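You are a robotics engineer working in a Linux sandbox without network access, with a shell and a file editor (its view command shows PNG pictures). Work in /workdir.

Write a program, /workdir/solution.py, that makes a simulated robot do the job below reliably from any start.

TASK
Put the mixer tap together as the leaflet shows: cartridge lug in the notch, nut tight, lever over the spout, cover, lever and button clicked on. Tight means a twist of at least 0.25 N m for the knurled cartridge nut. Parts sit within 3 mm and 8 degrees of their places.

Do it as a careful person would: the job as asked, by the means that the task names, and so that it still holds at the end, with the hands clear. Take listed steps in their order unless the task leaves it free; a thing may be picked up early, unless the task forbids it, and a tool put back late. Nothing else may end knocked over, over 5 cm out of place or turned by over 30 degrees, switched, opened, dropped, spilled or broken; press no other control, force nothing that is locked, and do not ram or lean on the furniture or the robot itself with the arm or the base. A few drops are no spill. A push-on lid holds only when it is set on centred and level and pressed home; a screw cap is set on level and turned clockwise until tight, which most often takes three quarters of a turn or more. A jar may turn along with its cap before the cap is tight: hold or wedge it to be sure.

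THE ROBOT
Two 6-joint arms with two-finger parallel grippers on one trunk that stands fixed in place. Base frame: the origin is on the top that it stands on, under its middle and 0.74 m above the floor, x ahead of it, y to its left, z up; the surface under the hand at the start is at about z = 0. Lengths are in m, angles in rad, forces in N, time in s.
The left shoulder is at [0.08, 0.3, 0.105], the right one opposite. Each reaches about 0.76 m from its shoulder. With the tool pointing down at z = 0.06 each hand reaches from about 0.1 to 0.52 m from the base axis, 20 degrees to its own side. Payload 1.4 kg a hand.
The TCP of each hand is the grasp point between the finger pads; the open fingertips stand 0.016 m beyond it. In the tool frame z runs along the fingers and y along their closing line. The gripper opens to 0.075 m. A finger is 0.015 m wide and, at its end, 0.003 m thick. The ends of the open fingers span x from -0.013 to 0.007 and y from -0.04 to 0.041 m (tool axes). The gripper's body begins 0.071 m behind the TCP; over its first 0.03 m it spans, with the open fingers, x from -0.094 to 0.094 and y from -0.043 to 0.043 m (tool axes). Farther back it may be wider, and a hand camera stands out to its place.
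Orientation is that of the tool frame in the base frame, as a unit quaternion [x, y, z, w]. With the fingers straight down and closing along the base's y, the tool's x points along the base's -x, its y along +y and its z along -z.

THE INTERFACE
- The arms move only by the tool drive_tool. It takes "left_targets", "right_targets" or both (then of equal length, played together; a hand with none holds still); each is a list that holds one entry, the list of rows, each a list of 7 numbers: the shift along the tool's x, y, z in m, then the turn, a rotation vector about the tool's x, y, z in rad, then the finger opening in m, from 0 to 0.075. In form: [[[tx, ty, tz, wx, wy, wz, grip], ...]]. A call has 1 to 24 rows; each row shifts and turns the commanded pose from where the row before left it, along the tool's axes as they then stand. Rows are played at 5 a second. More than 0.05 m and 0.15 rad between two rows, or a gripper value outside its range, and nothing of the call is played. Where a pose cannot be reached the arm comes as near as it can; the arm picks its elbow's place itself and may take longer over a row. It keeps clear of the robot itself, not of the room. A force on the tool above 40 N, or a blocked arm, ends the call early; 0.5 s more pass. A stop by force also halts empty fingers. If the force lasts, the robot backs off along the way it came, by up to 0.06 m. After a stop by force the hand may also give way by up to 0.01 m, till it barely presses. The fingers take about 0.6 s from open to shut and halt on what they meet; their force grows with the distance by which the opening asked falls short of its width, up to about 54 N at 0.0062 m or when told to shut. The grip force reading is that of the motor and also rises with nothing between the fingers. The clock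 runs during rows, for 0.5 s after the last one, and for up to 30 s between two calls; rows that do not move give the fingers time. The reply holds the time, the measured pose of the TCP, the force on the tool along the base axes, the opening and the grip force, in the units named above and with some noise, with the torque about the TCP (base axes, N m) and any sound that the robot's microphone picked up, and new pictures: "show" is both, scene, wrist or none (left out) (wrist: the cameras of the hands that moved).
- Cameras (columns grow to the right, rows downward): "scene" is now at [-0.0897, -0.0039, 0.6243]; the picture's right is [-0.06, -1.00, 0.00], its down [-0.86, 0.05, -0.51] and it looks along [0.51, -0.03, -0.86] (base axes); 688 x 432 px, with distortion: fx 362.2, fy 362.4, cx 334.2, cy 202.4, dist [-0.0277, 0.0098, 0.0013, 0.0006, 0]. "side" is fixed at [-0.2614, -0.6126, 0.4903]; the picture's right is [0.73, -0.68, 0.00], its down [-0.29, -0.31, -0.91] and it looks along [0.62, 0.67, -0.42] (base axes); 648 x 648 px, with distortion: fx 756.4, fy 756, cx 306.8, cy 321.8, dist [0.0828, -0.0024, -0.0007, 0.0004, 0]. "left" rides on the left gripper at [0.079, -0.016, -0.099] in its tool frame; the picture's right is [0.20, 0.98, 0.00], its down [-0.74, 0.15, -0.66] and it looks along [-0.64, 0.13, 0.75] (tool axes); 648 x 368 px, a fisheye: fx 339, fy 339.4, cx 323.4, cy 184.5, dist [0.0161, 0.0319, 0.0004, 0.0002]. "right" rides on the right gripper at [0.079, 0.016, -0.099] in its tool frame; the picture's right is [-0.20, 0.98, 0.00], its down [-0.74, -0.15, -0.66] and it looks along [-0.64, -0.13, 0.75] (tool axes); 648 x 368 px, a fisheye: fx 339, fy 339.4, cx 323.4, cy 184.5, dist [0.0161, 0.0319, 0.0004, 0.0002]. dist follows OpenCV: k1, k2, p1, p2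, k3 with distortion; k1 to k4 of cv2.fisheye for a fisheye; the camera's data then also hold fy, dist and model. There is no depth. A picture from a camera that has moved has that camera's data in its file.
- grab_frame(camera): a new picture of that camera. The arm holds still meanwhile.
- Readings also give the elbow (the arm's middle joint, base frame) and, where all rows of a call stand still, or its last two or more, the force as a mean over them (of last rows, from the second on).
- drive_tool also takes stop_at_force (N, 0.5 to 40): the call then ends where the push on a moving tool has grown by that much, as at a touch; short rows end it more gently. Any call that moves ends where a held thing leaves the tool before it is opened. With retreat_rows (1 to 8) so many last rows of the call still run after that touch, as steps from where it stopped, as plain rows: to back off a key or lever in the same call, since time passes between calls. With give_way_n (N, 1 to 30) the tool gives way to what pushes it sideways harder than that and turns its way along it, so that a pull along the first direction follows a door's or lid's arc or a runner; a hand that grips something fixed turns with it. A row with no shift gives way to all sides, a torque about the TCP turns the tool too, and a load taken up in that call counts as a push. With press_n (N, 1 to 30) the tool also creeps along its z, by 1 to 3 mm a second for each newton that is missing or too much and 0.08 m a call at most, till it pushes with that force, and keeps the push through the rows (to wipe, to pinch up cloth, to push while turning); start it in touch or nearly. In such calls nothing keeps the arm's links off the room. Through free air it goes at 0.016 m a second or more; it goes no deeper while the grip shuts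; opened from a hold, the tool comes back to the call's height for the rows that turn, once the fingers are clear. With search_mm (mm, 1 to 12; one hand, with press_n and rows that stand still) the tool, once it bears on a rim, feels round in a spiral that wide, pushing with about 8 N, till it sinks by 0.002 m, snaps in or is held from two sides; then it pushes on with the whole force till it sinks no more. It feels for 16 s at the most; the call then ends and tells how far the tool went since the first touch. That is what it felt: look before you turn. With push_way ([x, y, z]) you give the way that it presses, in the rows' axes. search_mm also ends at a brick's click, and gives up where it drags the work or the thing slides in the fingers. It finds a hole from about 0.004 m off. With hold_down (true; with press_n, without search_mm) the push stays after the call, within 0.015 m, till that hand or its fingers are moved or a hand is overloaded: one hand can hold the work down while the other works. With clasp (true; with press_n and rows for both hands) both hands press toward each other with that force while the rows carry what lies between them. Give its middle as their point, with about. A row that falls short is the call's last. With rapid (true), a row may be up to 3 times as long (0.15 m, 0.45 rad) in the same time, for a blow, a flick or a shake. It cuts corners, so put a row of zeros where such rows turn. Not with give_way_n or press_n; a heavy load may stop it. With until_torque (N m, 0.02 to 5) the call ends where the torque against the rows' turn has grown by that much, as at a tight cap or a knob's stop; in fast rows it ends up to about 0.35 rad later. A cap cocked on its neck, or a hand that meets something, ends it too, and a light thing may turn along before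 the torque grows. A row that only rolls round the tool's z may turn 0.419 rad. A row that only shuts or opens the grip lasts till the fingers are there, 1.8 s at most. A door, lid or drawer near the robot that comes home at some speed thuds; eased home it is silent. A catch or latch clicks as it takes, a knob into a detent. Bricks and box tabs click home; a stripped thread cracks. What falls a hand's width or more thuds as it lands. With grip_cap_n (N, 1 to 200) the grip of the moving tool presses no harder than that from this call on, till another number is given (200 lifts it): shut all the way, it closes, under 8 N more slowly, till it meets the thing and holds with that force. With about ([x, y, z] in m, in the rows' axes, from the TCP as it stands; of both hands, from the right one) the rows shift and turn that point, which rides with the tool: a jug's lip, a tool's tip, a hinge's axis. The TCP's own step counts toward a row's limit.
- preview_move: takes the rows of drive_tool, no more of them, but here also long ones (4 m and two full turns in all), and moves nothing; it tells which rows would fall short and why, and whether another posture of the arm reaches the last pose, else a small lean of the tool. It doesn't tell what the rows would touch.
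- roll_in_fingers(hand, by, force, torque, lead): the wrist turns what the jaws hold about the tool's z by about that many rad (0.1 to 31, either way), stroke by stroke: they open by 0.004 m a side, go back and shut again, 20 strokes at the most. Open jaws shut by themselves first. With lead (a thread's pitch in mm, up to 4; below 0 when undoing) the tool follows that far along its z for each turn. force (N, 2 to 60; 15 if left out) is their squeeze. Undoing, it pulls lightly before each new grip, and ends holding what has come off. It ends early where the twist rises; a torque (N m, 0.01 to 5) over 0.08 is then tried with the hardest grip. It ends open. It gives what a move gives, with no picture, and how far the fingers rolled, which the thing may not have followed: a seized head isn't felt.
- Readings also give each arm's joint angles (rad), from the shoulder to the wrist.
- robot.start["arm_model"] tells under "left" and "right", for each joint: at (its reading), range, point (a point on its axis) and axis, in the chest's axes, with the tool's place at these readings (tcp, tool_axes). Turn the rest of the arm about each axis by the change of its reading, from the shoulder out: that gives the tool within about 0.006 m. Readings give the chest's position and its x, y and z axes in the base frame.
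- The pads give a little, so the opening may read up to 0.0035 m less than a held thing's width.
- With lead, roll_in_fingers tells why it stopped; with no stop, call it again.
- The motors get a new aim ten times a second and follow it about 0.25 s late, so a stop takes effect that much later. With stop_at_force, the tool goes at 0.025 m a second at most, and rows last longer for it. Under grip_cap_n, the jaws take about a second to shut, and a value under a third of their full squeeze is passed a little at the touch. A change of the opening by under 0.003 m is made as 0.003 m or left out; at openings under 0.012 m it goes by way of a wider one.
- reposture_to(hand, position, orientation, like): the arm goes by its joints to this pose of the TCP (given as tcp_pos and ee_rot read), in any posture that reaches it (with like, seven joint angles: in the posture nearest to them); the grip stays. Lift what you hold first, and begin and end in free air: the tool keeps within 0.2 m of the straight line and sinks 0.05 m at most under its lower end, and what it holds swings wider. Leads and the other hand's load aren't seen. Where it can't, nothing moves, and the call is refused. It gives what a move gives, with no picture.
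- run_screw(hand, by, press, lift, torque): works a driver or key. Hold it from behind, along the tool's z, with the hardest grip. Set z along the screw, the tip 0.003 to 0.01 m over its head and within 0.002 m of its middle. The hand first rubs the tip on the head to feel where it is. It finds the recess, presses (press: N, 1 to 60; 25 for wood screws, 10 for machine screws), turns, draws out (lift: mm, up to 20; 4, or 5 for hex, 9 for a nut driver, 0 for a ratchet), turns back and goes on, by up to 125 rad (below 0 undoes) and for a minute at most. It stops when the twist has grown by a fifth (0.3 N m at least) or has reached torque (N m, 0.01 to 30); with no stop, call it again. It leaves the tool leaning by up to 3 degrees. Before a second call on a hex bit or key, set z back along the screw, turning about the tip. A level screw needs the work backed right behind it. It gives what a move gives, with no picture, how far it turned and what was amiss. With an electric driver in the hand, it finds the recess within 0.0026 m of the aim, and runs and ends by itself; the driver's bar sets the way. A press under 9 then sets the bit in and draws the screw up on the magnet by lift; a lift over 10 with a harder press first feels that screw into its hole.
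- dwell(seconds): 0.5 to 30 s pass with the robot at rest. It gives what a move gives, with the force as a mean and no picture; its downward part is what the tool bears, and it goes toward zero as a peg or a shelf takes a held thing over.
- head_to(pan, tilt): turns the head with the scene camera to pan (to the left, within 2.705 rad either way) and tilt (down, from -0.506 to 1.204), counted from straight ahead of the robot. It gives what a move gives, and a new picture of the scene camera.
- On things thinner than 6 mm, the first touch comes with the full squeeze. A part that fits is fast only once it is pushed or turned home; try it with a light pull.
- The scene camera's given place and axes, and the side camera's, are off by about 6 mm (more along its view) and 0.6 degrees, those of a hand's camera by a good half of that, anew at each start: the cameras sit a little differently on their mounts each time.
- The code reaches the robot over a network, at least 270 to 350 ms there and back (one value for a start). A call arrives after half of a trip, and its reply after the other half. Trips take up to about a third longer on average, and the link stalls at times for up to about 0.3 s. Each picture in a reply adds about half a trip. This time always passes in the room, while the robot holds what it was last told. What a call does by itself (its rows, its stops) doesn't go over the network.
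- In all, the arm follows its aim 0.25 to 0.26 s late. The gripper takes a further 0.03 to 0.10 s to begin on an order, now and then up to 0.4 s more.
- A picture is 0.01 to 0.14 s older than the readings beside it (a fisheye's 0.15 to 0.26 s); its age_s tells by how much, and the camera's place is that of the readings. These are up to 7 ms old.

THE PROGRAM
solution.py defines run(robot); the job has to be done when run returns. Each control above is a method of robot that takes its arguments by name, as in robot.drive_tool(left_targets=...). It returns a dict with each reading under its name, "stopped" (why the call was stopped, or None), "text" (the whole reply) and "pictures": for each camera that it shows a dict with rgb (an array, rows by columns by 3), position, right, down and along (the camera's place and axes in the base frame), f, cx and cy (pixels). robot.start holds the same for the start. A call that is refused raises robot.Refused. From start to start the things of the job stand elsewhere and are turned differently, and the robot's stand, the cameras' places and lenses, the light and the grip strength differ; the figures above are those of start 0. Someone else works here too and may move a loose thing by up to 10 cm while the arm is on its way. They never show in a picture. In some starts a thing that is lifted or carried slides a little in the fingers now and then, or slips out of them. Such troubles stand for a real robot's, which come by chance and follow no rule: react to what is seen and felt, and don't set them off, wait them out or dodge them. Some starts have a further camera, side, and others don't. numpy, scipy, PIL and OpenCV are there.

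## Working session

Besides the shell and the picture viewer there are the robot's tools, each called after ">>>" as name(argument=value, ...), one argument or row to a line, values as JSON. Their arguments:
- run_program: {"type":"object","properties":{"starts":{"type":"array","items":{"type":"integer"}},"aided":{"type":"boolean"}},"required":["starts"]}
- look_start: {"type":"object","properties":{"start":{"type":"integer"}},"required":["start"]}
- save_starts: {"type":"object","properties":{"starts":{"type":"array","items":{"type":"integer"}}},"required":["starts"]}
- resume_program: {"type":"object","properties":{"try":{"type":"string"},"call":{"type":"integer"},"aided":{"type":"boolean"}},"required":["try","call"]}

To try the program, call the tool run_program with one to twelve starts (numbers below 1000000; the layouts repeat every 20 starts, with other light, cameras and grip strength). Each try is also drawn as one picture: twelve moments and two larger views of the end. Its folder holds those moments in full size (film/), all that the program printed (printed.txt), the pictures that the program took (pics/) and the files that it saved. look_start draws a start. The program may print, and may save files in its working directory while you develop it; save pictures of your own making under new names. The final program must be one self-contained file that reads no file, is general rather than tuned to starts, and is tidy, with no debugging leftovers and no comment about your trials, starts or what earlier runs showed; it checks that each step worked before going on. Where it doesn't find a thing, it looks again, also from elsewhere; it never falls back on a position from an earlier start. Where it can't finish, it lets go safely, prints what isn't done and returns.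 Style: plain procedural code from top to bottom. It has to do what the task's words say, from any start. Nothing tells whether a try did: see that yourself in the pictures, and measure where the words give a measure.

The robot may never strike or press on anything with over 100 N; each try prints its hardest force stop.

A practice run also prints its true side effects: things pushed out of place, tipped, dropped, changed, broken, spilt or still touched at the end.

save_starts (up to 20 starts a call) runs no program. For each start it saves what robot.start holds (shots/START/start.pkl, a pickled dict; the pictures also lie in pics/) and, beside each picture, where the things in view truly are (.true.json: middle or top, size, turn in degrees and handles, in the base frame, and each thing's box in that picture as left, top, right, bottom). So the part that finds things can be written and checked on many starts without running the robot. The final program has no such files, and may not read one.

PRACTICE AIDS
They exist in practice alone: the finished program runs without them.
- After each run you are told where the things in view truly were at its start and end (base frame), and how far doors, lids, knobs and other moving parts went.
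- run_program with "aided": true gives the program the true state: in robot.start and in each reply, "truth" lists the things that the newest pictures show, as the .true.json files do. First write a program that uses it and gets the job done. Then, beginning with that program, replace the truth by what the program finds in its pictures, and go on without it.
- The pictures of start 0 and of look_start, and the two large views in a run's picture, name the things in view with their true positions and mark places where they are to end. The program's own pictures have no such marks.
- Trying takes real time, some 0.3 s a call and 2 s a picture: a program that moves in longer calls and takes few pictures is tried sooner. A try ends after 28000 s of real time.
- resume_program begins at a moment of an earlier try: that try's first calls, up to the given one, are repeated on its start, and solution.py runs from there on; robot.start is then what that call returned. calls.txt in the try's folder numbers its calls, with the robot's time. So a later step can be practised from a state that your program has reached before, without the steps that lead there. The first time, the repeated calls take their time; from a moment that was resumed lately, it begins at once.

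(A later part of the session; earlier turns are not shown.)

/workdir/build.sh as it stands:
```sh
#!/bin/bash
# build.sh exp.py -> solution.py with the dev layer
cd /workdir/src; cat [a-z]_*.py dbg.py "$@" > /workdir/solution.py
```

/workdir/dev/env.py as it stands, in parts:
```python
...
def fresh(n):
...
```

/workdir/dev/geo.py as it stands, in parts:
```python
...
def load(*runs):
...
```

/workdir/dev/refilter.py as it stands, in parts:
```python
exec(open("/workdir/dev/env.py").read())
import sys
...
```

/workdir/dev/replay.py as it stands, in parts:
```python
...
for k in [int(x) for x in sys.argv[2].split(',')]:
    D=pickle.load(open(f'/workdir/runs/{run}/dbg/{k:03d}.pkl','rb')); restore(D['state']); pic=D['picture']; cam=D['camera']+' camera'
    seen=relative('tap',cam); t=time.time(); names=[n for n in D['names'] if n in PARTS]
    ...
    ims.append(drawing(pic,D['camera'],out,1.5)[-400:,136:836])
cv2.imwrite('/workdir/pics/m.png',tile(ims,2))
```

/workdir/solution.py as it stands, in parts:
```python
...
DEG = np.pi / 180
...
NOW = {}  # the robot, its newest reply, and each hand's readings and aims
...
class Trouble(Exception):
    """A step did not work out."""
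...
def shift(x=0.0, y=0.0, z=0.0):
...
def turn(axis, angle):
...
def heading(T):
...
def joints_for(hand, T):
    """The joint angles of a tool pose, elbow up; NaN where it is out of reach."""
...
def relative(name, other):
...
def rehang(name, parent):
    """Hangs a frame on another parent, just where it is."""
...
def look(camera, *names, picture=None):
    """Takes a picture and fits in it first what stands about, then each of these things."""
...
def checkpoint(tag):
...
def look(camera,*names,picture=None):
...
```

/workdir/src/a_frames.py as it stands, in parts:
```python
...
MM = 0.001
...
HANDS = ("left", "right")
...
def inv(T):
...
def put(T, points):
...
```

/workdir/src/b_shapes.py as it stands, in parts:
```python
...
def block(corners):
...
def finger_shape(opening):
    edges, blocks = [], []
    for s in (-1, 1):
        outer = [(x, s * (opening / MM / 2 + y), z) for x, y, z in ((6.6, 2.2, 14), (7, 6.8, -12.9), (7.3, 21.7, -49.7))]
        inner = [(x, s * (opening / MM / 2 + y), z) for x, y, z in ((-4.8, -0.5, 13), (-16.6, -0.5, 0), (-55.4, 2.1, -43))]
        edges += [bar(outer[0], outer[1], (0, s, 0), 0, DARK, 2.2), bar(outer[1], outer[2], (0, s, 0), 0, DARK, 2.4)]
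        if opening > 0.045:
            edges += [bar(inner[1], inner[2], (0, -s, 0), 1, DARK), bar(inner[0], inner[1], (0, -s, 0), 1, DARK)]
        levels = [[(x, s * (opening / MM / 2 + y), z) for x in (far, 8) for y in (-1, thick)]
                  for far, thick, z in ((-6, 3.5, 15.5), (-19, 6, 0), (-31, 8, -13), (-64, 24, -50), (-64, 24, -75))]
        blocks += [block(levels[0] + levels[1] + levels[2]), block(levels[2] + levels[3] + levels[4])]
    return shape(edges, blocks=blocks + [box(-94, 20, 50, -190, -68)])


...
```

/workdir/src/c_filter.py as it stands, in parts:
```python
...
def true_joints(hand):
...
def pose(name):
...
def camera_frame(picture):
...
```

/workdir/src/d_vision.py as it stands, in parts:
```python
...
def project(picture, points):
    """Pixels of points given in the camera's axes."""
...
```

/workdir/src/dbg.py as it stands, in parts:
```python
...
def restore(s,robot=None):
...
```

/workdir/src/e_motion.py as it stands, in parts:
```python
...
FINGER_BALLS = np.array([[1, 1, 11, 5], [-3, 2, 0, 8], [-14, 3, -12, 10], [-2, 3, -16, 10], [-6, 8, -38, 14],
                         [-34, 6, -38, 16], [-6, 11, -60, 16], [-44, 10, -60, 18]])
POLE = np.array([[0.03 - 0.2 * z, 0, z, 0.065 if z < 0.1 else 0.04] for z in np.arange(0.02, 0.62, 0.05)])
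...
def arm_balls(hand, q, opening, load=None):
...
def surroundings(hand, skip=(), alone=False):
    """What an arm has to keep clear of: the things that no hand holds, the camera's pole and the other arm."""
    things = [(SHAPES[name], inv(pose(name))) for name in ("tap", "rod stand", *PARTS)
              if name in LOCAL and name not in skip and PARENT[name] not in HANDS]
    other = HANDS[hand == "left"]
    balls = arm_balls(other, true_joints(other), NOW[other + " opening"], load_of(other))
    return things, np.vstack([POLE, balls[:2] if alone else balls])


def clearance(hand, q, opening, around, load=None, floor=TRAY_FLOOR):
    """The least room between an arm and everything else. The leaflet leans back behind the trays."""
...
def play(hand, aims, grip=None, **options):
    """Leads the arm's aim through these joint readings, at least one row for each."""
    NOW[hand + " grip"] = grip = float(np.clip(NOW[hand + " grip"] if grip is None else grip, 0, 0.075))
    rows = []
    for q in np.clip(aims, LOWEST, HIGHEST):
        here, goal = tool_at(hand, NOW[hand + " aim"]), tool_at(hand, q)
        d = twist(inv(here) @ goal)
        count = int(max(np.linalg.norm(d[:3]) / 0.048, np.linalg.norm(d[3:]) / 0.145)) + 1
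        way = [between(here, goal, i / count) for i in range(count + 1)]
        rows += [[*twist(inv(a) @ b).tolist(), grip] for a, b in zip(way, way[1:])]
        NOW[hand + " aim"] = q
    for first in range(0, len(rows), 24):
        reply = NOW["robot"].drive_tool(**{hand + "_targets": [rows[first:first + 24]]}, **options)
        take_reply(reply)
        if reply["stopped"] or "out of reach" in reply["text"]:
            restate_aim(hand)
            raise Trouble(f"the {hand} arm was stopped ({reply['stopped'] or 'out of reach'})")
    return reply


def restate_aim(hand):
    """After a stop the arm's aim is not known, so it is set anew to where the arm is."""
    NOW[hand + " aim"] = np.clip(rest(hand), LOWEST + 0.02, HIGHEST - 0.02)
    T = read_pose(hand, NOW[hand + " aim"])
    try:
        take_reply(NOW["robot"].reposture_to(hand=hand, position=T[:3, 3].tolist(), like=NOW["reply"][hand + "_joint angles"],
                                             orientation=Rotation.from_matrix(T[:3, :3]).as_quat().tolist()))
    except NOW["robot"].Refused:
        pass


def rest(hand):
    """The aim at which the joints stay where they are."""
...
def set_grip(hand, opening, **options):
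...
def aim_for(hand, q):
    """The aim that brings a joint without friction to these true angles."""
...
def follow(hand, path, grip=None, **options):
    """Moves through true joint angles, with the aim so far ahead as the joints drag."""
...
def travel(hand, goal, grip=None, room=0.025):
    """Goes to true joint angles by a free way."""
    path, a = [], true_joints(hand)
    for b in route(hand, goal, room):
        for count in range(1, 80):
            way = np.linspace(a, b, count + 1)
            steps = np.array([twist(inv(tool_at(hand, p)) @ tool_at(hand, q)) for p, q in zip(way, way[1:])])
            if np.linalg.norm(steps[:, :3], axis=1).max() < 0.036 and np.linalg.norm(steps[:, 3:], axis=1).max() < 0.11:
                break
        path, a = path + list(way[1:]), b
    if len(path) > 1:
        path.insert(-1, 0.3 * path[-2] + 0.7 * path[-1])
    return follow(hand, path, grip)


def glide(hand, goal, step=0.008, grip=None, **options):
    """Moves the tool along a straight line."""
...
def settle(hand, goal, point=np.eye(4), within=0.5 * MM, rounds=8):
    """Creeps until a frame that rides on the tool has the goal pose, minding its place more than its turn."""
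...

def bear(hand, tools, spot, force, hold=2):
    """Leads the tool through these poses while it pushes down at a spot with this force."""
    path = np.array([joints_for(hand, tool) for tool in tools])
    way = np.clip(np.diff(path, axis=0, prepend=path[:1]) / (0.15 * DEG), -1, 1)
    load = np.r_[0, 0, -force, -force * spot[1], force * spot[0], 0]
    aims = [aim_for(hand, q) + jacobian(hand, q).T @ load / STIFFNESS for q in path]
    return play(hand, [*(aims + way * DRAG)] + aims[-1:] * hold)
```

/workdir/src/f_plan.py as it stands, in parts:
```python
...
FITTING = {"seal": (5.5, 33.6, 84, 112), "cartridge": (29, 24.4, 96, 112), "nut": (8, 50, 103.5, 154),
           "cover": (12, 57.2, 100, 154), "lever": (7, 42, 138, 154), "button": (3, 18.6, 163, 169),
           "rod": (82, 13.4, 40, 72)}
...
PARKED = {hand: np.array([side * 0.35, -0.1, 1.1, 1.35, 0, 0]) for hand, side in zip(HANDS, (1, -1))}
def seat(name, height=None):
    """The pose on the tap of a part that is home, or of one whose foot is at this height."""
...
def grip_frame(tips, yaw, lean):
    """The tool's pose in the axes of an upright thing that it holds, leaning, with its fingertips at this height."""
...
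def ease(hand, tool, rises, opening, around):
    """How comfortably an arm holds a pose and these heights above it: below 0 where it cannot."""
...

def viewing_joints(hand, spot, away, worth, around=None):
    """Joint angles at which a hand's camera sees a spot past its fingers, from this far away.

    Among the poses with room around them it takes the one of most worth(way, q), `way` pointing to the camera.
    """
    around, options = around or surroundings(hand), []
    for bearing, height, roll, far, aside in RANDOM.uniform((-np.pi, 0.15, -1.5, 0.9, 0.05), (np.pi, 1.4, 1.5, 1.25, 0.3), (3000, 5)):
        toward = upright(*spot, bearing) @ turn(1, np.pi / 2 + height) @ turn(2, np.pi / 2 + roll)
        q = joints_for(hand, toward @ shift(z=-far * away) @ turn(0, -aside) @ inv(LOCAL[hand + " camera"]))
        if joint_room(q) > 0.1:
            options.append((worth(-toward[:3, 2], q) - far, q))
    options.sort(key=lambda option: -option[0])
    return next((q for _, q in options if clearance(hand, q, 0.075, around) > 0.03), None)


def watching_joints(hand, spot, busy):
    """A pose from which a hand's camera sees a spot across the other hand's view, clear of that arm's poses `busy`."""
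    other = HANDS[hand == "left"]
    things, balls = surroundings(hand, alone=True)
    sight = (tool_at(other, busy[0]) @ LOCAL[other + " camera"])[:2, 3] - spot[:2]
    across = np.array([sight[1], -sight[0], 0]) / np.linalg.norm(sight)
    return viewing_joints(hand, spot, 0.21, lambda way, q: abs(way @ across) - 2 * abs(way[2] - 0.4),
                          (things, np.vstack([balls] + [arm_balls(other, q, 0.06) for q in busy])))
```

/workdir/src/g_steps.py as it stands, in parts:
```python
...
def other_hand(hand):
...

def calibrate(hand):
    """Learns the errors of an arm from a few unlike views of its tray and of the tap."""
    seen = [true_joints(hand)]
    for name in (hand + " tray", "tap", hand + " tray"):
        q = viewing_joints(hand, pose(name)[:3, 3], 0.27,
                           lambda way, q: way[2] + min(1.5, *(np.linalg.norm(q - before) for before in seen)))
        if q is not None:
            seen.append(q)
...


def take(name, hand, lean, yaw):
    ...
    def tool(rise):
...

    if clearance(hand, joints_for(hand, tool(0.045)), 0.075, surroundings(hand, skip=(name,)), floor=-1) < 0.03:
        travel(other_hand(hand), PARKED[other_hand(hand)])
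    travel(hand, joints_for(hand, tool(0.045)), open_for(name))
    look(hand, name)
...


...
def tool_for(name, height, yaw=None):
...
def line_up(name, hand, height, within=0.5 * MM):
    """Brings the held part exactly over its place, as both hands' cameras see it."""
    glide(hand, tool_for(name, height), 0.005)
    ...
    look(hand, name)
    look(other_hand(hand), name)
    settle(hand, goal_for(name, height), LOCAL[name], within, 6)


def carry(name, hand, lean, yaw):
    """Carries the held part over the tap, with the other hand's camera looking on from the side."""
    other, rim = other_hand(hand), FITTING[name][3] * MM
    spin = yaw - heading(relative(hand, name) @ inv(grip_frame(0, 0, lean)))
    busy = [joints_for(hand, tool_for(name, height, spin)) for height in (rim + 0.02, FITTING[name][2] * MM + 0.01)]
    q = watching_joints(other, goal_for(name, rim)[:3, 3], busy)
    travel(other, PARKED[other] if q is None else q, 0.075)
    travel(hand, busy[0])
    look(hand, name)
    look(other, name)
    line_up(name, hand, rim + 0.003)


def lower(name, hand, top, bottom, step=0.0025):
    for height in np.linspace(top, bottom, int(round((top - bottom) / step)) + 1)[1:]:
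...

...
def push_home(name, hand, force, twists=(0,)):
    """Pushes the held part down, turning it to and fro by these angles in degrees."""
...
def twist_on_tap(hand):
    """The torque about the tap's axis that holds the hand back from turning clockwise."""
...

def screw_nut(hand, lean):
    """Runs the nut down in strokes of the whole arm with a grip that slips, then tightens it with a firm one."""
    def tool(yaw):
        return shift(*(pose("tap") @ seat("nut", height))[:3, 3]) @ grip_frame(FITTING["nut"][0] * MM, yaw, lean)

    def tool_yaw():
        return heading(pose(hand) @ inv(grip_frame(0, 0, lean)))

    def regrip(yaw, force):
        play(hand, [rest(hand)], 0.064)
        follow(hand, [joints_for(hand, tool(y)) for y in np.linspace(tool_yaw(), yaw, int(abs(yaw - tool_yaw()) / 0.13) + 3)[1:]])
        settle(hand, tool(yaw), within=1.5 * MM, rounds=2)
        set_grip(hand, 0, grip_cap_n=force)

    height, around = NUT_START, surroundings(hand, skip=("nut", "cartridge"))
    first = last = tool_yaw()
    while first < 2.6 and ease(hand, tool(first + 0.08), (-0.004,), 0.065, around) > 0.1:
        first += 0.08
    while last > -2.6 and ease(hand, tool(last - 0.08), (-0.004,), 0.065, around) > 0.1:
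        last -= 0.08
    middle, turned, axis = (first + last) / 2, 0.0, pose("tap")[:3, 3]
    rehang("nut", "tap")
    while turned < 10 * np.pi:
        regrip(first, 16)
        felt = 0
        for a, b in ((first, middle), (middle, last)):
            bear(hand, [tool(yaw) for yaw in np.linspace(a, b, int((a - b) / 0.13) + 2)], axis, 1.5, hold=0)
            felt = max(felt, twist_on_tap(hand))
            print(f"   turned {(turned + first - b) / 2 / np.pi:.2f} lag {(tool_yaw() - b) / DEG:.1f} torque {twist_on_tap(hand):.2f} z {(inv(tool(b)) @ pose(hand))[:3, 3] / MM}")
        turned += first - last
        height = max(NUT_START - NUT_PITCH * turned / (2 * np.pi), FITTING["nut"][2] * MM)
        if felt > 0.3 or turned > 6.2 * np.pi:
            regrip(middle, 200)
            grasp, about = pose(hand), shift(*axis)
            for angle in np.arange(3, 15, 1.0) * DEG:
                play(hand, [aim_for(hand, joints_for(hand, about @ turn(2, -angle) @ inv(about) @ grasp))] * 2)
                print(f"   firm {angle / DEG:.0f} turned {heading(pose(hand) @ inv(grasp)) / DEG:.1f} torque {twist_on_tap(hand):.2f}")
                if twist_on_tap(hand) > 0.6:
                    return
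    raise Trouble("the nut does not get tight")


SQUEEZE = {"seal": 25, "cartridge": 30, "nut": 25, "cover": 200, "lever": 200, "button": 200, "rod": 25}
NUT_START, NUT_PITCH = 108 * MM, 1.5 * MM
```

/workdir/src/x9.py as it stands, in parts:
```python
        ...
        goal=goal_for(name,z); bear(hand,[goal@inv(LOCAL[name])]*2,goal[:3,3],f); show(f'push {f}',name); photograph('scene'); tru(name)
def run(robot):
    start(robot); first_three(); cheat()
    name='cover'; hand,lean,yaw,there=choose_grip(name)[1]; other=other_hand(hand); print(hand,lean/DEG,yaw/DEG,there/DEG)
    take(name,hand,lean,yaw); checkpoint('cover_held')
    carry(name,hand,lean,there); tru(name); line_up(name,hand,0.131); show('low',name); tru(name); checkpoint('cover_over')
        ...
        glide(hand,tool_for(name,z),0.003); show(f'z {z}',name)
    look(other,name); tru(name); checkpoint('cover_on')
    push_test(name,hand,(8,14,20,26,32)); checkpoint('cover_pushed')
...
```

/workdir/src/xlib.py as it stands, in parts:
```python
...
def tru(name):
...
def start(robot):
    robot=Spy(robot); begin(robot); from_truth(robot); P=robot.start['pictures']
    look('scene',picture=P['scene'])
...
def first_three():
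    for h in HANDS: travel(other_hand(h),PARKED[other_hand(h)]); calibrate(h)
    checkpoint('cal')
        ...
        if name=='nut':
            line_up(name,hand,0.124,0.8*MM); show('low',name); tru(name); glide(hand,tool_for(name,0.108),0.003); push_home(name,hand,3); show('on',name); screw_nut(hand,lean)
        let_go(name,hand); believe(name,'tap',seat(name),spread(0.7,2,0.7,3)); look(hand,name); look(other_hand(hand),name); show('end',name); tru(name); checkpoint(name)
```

View /workdir/runs/017_start2/film.png

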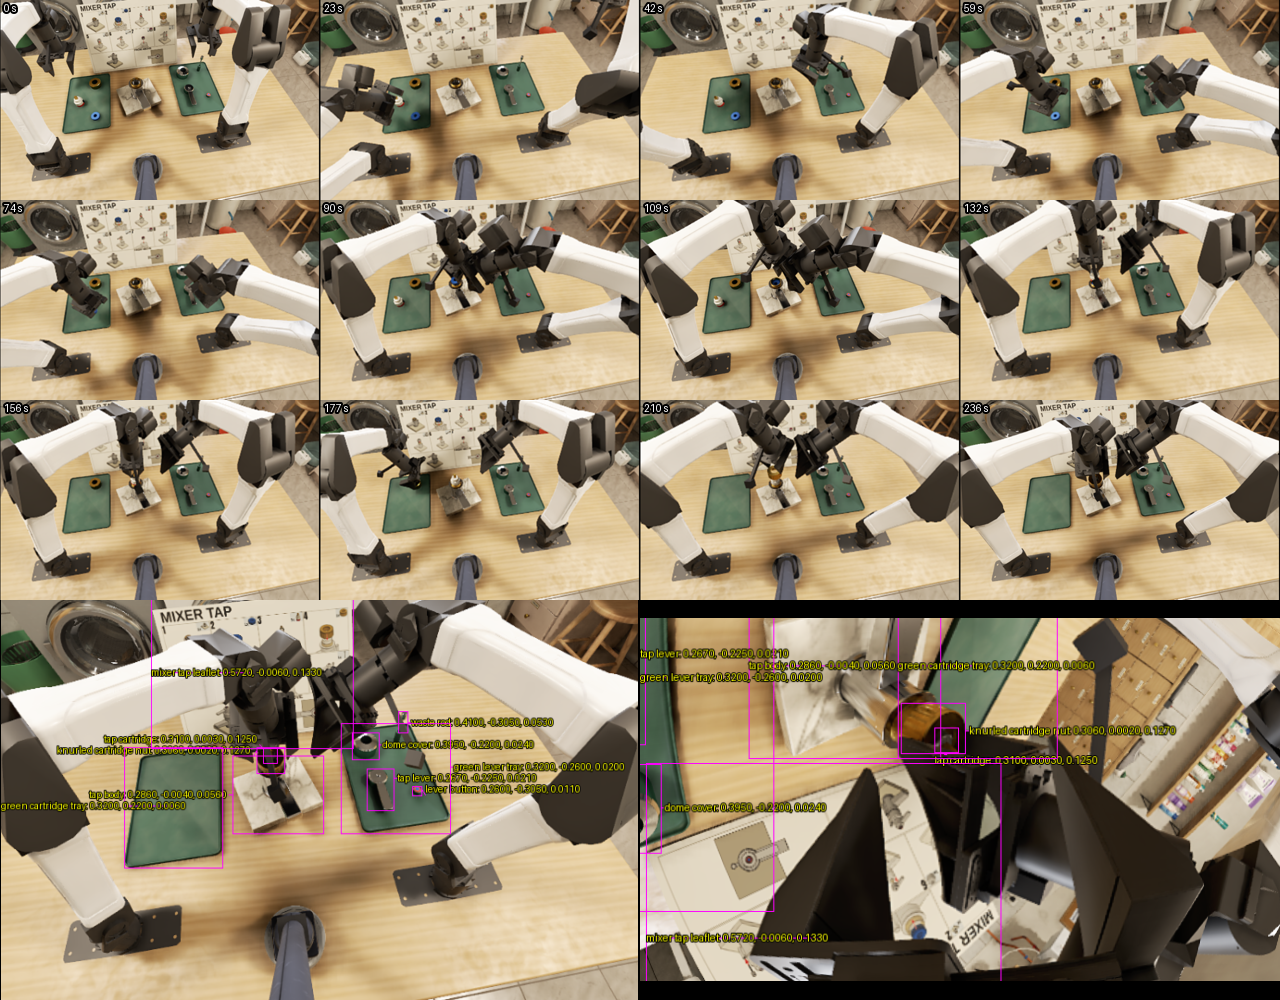

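```bash
cd /workdir/dev; cat > t.py <<'EOF'
exec(open("/workdir/dev/env.py").read())
r=fresh(0); P=r.start['pictures']; ims=[]
for cam in ('side','scene'):
    pic=P[cam]; C=camera_frame(pic); im=cv2.resize(pic['rgb'][:,:,::-1],None,fx=1,fy=1).copy()
    for h in HANDS:
        for b in arm_balls(h,true_joints(h),0.075):
            p=put(inv(C),b[:3]); u=project(pic,p); cv2.circle(im,tuple(u.astype(int).tolist()),int(b[3]/p[2]*pic['f']),(255,0,255),1,cv2.LINE_AA)
    ims.append(im)
ims[1]=cv2.copyMakeBorder(ims[1],0,648-432,0,0,cv2.BORDER_CONSTANT)
cv2.imwrite('/workdir/pics/m.png',np.hstack(ims))
EOF
python3 t.py; ls ../runs/017_start2/film
```

```text
00_0s.png
01_23s.png
02_42s.png
03_59s.png
04_74s.png
05_90s.png
06_109s.png
07_132s.png
08_156s.png
09_177s.png
10_210s.png
11_236s.png
```

View /workdir/pics/m.png

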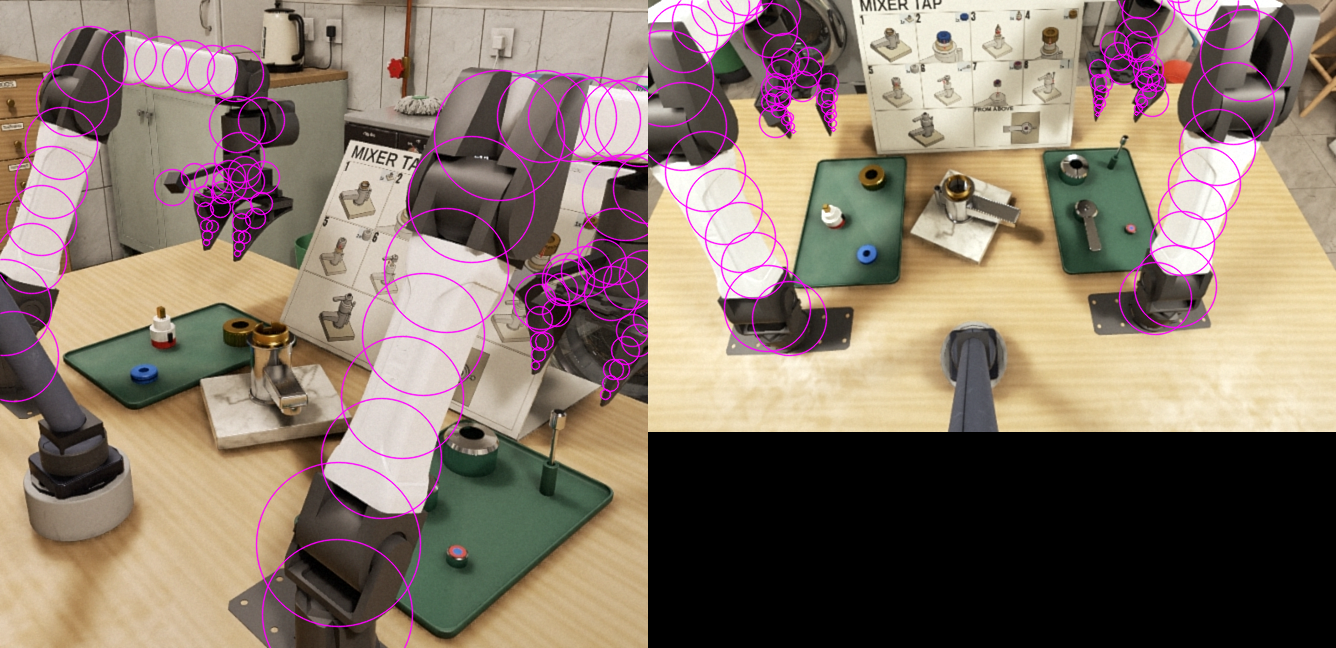

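View /workdir/runs/017_start2/film/10_210s.png

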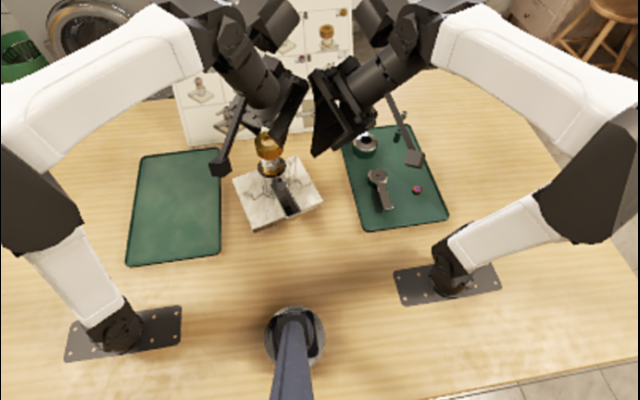

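```bash
cd /workdir/dev; cat > t.py <<'EOF'
exec(open("/workdir/dev/env.py").read())
def wire(im,pic,C,T,x0,x1,y,z0,z1,s,col):
    c=np.array([(x,sy*y,z) for x in (x0,x1) for sy in (-1,1) for z in (z0,z1)])*MM
    for i in range(8):
        for j in range(i):
            if bin(i^j).count('1')==1:
                u=project(pic,put(inv(C)@T,np.linspace(c[i],c[j],10)))*s; cv2.polylines(im,[u.astype(np.int32)],False,col,1,cv2.LINE_AA)
ims=[]
for run,k in (('017_start2',35),('017_start0',15),('017_start0',24),('017_start2',24)):
    d=pickle.load(open(f'/workdir/runs/{run}/dbg/{k:03d}.pkl','rb')); restore(d['state']); pic=d['picture']; cam=d['camera']; C=pose(cam+' camera'); o=other_hand(cam)
    im=(255*(pic['rgb'][:,:,::-1]/255.)**0.55).astype(np.uint8).copy()
    wire(im,pic,C,pose(o),-94,6,43,-71,-101,1,(0,255,255)); wire(im,pic,C,pose(o),-87,-1,94,-71,-101,1,(255,0,255))
    ims.append(im[::-1,::-1])
r=fresh(0); pic=r.start['pictures']['side']; C=camera_frame(pic); s=3
im=cv2.resize((255*(pic['rgb'][:,:,::-1]/255.)**0.55).astype(np.uint8),None,fx=s,fy=s,interpolation=cv2.INTER_CUBIC); wire(im,pic,C,pose('left'),-94,6,43,-71,-101,s,(0,255,255)); wire(im,pic,C,pose('left'),-87,-1,94,-71,-101,s,(255,0,255))
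a=im[430:798,350:998]
pic=r.start['pictures']['scene']; C=camera_frame(pic); s=3
im=cv2.resize((255*(pic['rgb'][:,:,::-1]/255.)**0.55).astype(np.uint8),None,fx=s,fy=s,interpolation=cv2.INTER_CUBIC); wire(im,pic,C,pose('right'),-94,6,43,-71,-101,s,(0,255,255)); wire(im,pic,C,pose('right'),-87,-1,94,-71,-101,s,(255,0,255))
b=im[0:368,1130:1778]
cv2.imwrite('/workdir/pics/m.png',np.vstack([np.hstack(ims[:2]),np.hstack(ims[2:]),np.hstack([a,b])]))
EOF
python3 t.py
```

```text
(no output)
```

View /workdir/pics/m.png

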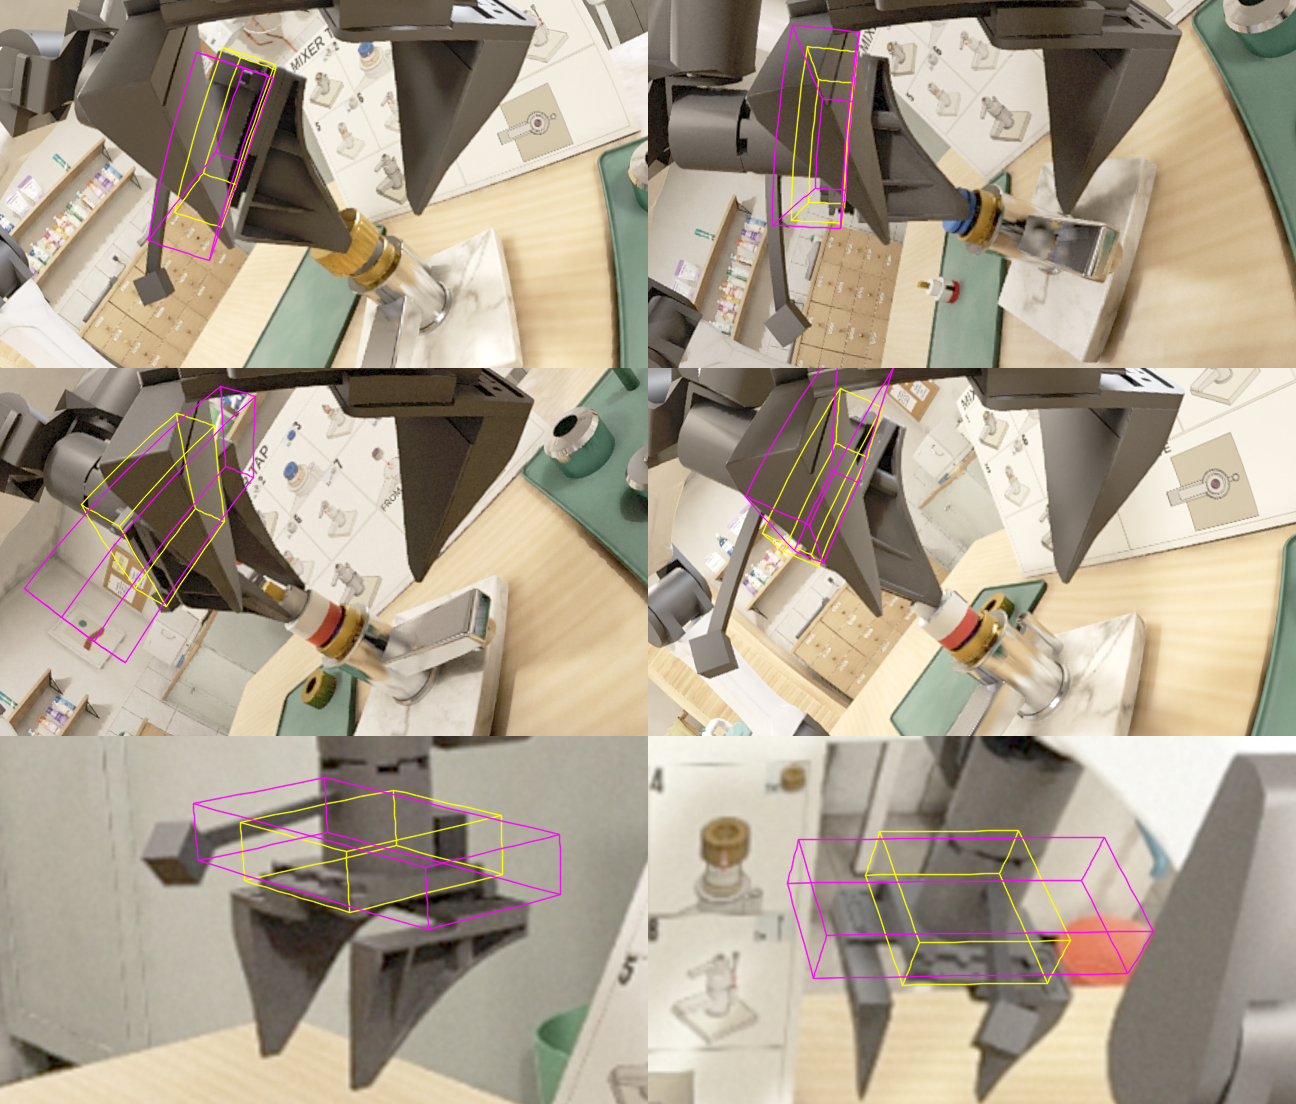

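```bash
cd /workdir/runs; for s in 0 2; do grep  "^  pic" 017_start$s/printed.txt | grep err | sed -E 's/^  pic ([0-9]+ c[0-9]+ [a-z]+):.*\|([^|]*err.*)$/\1 \2/' ; done
```

```text
9 c21 left seal 0.79 err [ 0.1 -0.1 -0.2] yaw 0 tilt 0.0/0
10 c23 left seal 0.74 err [ 0.  -0.1 -0.2] yaw 0 tilt 0.0/0
11 c30 left seal 0.77 err [-0.6 -0.5 -0.2] yaw -0 tilt 1.2/1
12 c34 left seal 0.80 err [-0.2  0.2 -0.2] yaw 0 tilt 0.4/1
13 c35 right seal 0.77 err [-0.1  0.3 -0.1] yaw 0 tilt 0.6/1
14 c37 left seal 0.79 err [ 0.2 -0.4 -0. ] yaw 0 tilt 0.3/1
15 c38 right seal 0.75 err [ 0.3 -0.3 -0. ] yaw 0 tilt 0.5/1
16 c48 left seal 0.79 err [-0.4  0.4 -0.4] yaw -33 tilt 0.2/0
18 c52 left cartrid 0.73 err [0.  0.7 0.1] yaw 1 tilt 0.1/0
19 c54 left cartrid 0.70 err [-0.   0.8  0. ] yaw 1 tilt 0.2/0
20 c58 left cartrid 0.62 err [0.2 1.4 0.2] yaw 0 tilt 1.1/0
21 c62 left cartrid 0.64 err [-0.7 -0.9 -0.3] yaw 0 tilt 0.5/2
22 c63 right cartrid 0.67 err [-0.7 -0.3  0.4] yaw 1 tilt 0.4/2
23 c66 left cartrid 0.68 err [ 0.  -0.   0.8] yaw 1 tilt 0.4/2
24 c67 right cartrid 0.75 err [-0.9  0.2  1. ] yaw 1 tilt 0.3/2
25 c86 left cartrid 0.64 err [-1.   0.1  0.3] yaw 1 tilt 0.5/1
26 c87 right cartrid 0.72 err [-0.9  0.2  0.4] yaw 1 tilt 0.6/1
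27 c90 left nut 0.79 err [0.2 0.2 0.1] yaw 0 tilt 0.1/0
28 c92 left nut 0.80 err [0.2 0.2 0.1] yaw 0 tilt 0.1/0
29 c96 left nut 0.78 err [-0.2 -0.   0.4] yaw -0 tilt 0.5/0
30 c99 left nut 0.68 err [-0.5 -0.5  0.4] yaw -1 tilt 0.7/1
31 c100 right nut 0.76 err [-0.4  0.6  0.4] yaw -1 tilt 0.7/1
32 c105 left nut 0.71 err [ 0.5 -0.1  0.1] yaw -1 tilt 0.1/1
33 c106 right nut 0.77 err [0.5 0.1 0.2] yaw -1 tilt 0.2/1
34 c113 left nut 0.71 err [-0.1  0.1  0.1] yaw -1 tilt 0.2/1
35 c114 right nut 0.71 err [-0.2  0.3  0.2] yaw -1 tilt 0.2/1
9 c21 left seal 0.78 err [ 0.1 -0.3 -0.2] yaw -0 tilt 0.0/0
10 c23 left seal 0.77 err [ 0.  -0.3 -0.2] yaw -0 tilt 0.1/0
11 c30 left seal 0.79 err [-0.2 -0.9  0.4] yaw -0 tilt 1.1/0
12 c33 left seal 0.79 err [0.8 0.2 0.8] yaw 0 tilt 0.1/1
13 c34 right seal 0.77 err [0.8 0.2 0.9] yaw 0 tilt 0.6/1
14 c39 left seal 0.80 err [-0.  -0.5  0.7] yaw 1 tilt 0.3/1
15 c40 right seal 0.74 err [ 0.  -0.6  0.7] yaw 1 tilt 0.5/1
16 c52 left seal 0.76 err [-0.1  0.5 -0.1] yaw -57 tilt 0.3/0
18 c56 left cartrid 0.73 err [0.2 0.5 0.1] yaw -1 tilt 0.1/0
19 c58 left cartrid 0.76 err [0.1 0.4 0.1] yaw -1 tilt 0.1/0
20 c62 left cartrid 0.73 err [-0.7  0.4  0.7] yaw -1 tilt 0.9/0
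21 c65 left cartrid 0.69 err [ 0.  -0.5  0.6] yaw -0 tilt 0.7/2
22 c66 right cartrid 0.71 err [ 0.1 -0.4  0.7] yaw -1 tilt 0.7/2
23 c70 left cartrid 0.66 err [0.3 0.6 0.9] yaw -1 tilt 0.2/1
24 c71 right cartrid 0.70 err [0.1 0.7 1.1] yaw -1 tilt 0.3/1
25 c91 left cartrid 0.68 err [ 0.6  0.5 -0.1] yaw 0 tilt 0.2/0
26 c92 right cartrid 0.64 err [0.5 0.5 0.4] yaw 0 tilt 0.2/0
27 c95 left nut 0.80 err [ 0.4  0.2 -0. ] yaw -0 tilt 0.2/0
28 c97 left nut 0.82 err [0.4 0.2 0. ] yaw -0 tilt 0.2/0
29 c104 left nut 0.79 err [0.9 0.6 0.3] yaw -1 tilt 0.3/0
30 c107 left nut 0.77 err [-0.5  0.5  1.8] yaw -0 tilt 1.4/2
31 c108 right nut 0.80 err [-0.5  0.5  1.6] yaw -0 tilt 1.4/2
32 c113 left nut 0.80 err [0.  0.3 1.3] yaw -0 tilt 0.7/1
33 c114 right nut 0.81 err [0.1 0.3 1.1] yaw -0 tilt 0.7/1
34 c125 left nut 0.80 err [0.2 0.3 1.1] yaw -1 tilt 0.4/1
35 c126 right nut 0.78 err [0.2 0.2 1. ] yaw -1 tilt 0.4/1
```

```bash
cd /workdir/src; python3 - <<'EOF'
s=open('b_shapes.py').read()
s=s.replace('''((-6, 3.5, 15.5), (-19, 6, 0), (-31, 8, -13), (-64, 24, -50), (-64, 24, -75))]
        blocks += [block(levels[0] + levels[1] + levels[2]), block(levels[2] + levels[3] + levels[4])]''','''((-6, 3.5, 15.5), (-19, 6, 0), (-31, 8, -13), (-64, 24, -50), (-94, 26, -56), (-94, 26, -75))]
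        blocks += [block(sum(levels[a:b], [])) for a, b in ((0, 3), (2, 4), (3, 6))]''')
open('b_shapes.py','w').write(s)
s=open('e_motion.py').read()
s=s.replace("[-6, 11, -60, 16], [-44, 10, -60, 18]])","[-6, 11, -60, 16], [-44, 10, -60, 18], [-76, 11, -62, 18]])")
s=s.replace("return things, np.vstack([POLE, balls[:2] if alone else balls])","return things, np.vstack([POLE, balls[:2] if alone else balls + [0, 0, 0, 0.03]])")
s=s.replace('''            restate_aim(hand)
            raise Trouble(''','''            NOW[hand + " aim"], NOW[hand + " stopped"] = NOW[hand + " joints"], True
            raise Trouble(''')
s=s.replace('''    """After a stop the arm's aim is not known, so it is set anew to where the arm is."""
''','''    """After a stop the arm's aim is only roughly known, so it is set anew once the hand is in free air."""
''')
s=s.replace('''    path, a = [], true_joints(hand)
''','''    if NOW.pop(hand + " stopped", False):
        restate_aim(hand)
    path, a = [], true_joints(hand)
''')
open('e_motion.py','w').write(s)
s=open('f_plan.py').read()
s=s[:s.index('def watching_joints')]
s=s.replace("def viewing_joints(hand, spot, away, worth, around=None):","def viewing_joints(hand, spot, away, worth):").replace("around or surroundings(hand), []","surroundings(hand), []")
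open('f_plan.py','w').write(s)

s=open('g_steps.py').read()
a=s.index('    if clearance(hand, joints_for(hand, tool(0.045))'); b=s.index('    travel(hand, joints_for(hand, tool(0.045))')
s=s[:a]+'    park(other_hand(hand))\n'+s[b:]
s=s.replace('''def calibrate(hand):''','''def park(hand):
    if np.abs(true_joints(hand) - PARKED[hand]).max() > 0.1:
        travel(hand, PARKED[hand], 0.075)


def calibrate(hand):''')
s=s.replace('''    seen = [true_joints(hand)]
''','''    seen = [true_joints(hand)]
    park(other_hand(hand))
''')
s=s.replace(''', as both hands' cameras see it."""''','''."""''').replace('''    look(other_hand(hand), name)
''','')
a=s.index('def carry('); b=s.index('def lower(')
s=s[:a]+'''def carry(name, hand, lean, yaw):
    """Carries the held part over the tap, where the hand is to have this yaw."""
    rim = FITTING[name][3] * MM
    spin = yaw - heading(relative(hand, name) @ inv(grip_frame(0, 0, lean)))
    travel(hand, joints_for(hand, tool_for(name, rim + 0.02, spin)))
    look(hand, name)
    line_up(name, hand, rim + 0.003)


'''+s[b:]
a=s.index('def screw_nut('); b=s.index('SQUEEZE = ')
s=s[:a]+'''def screw_nut(hand, lean):
    """Runs the nut down in strokes of the whole arm about the tap's axis until it resists, then pulls it tight."""
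    def tool(yaw):
        height = max(NUT_START - NUT_PITCH * turned / (2 * np.pi), FITTING["nut"][2] * MM)
        return shift(*(pose("tap") @ seat("nut", height))[:3, 3]) @ grip_frame(FITTING["nut"][0] * MM, yaw, lean)

    def tool_yaw():
        return heading(pose(hand) @ inv(grip_frame(0, 0, lean)))

    def sweep(yaw, step):
        return [tool(y) for y in np.linspace(tool_yaw(), yaw, int(abs(yaw - tool_yaw()) / step) + 2)]

    def regrip(yaw, force):
        play(hand, [rest(hand)], 0.066)
        follow(hand, [joints_for(hand, T) for T in sweep(yaw, 0.13)[1:]])
        settle(hand, tool(yaw), within=1.5 * MM, rounds=4)
        set_grip(hand, 0, grip_cap_n=force)

    def pull_tight():
        regrip((first + last) / 2, 200)
        grasp, about = pose(hand), shift(*axis)
        for angle in np.arange(3, 15, 1.0) * DEG:
            play(hand, [aim_for(hand, joints_for(hand, about @ turn(2, -angle) @ inv(about) @ grasp))] * 2)
            print(f"   firm {angle / DEG:.0f} turned {heading(pose(hand) @ inv(grasp)) / DEG:.1f} torque {twist_on_tap(hand):.2f}")
            if twist_on_tap(hand) > 0.55:
                return True
        return False

    turned, axis, around = 0.0, pose("tap")[:3, 3], surroundings(hand, skip=("nut", "cartridge"))
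    first = last = tool_yaw()
    while first < 2.6 and ease(hand, tool(first + 0.08), (-0.004,), 0.066, around) > 0.1:
        first += 0.08
    while last > -2.6 and ease(hand, tool(last - 0.08), (-0.004,), 0.066, around) > 0.1:
        last -= 0.08
    rehang("nut", "tap")
    while turned < 10 * np.pi:
        regrip(first, 30)
        try:
            bear(hand, sweep(last, 0.12 if turned + first - last < 5.5 * np.pi else 0.06), axis, 1.5, hold=0, until_torque=0.2)
            resists = twist_on_tap(hand) > 0.3
        except Trouble:
            resists = True
        turned += first - tool_yaw()
        print(f"   turned {turned / 2 / np.pi:.2f} yaw {tool_yaw() / DEG:.1f} of {first / DEG:.0f} {last / DEG:.1f} torque {twist_on_tap(hand):.2f} z {(inv(tool(tool_yaw())) @ pose(hand))[:3, 3] / MM}")
        if resists and pull_tight():
            return
    raise Trouble("the nut does not get tight")


'''+s[b:]
open('g_steps.py','w').write(s)
s=open('e_motion.py').read()
s=s.replace("def bear(hand, tools, spot, force, hold=2):","def bear(hand, tools, spot, force, hold=2, **options):").replace("+ aims[-1:] * hold)","+ aims[-1:] * hold, **options)")
open('e_motion.py','w').write(s)
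s=open('xlib.py').read()
s=s.replace("for h in HANDS: travel(other_hand(h),PARKED[other_hand(h)]); calibrate(h)","for h in HANDS: calibrate(h)").replace(" look(other_hand(hand),name);","")
s=s.replace("glide(hand,tool_for(name,0.108),0.003); push_home(name,hand,3)","glide(hand,tool_for(name,0.107),0.003); push_home(name,hand,5)")
s+='''def run(robot):
    try: main(robot)
    finally: checkpoint('last')
'''
open('xlib.py','w').write(s)
s=open('x9.py').read().replace('def run(','def main(').replace("look(other,name); tru(name); checkpoint('cover_on')","look(hand,name); tru(name); checkpoint('cover_on')")
open('x9.py','w').write(s)
EOF
cd ..; ./build.sh xlib.py x9.py; python3 -c "import ast;ast.parse(open('solution.py').read())"
```

```text
(no output)
```

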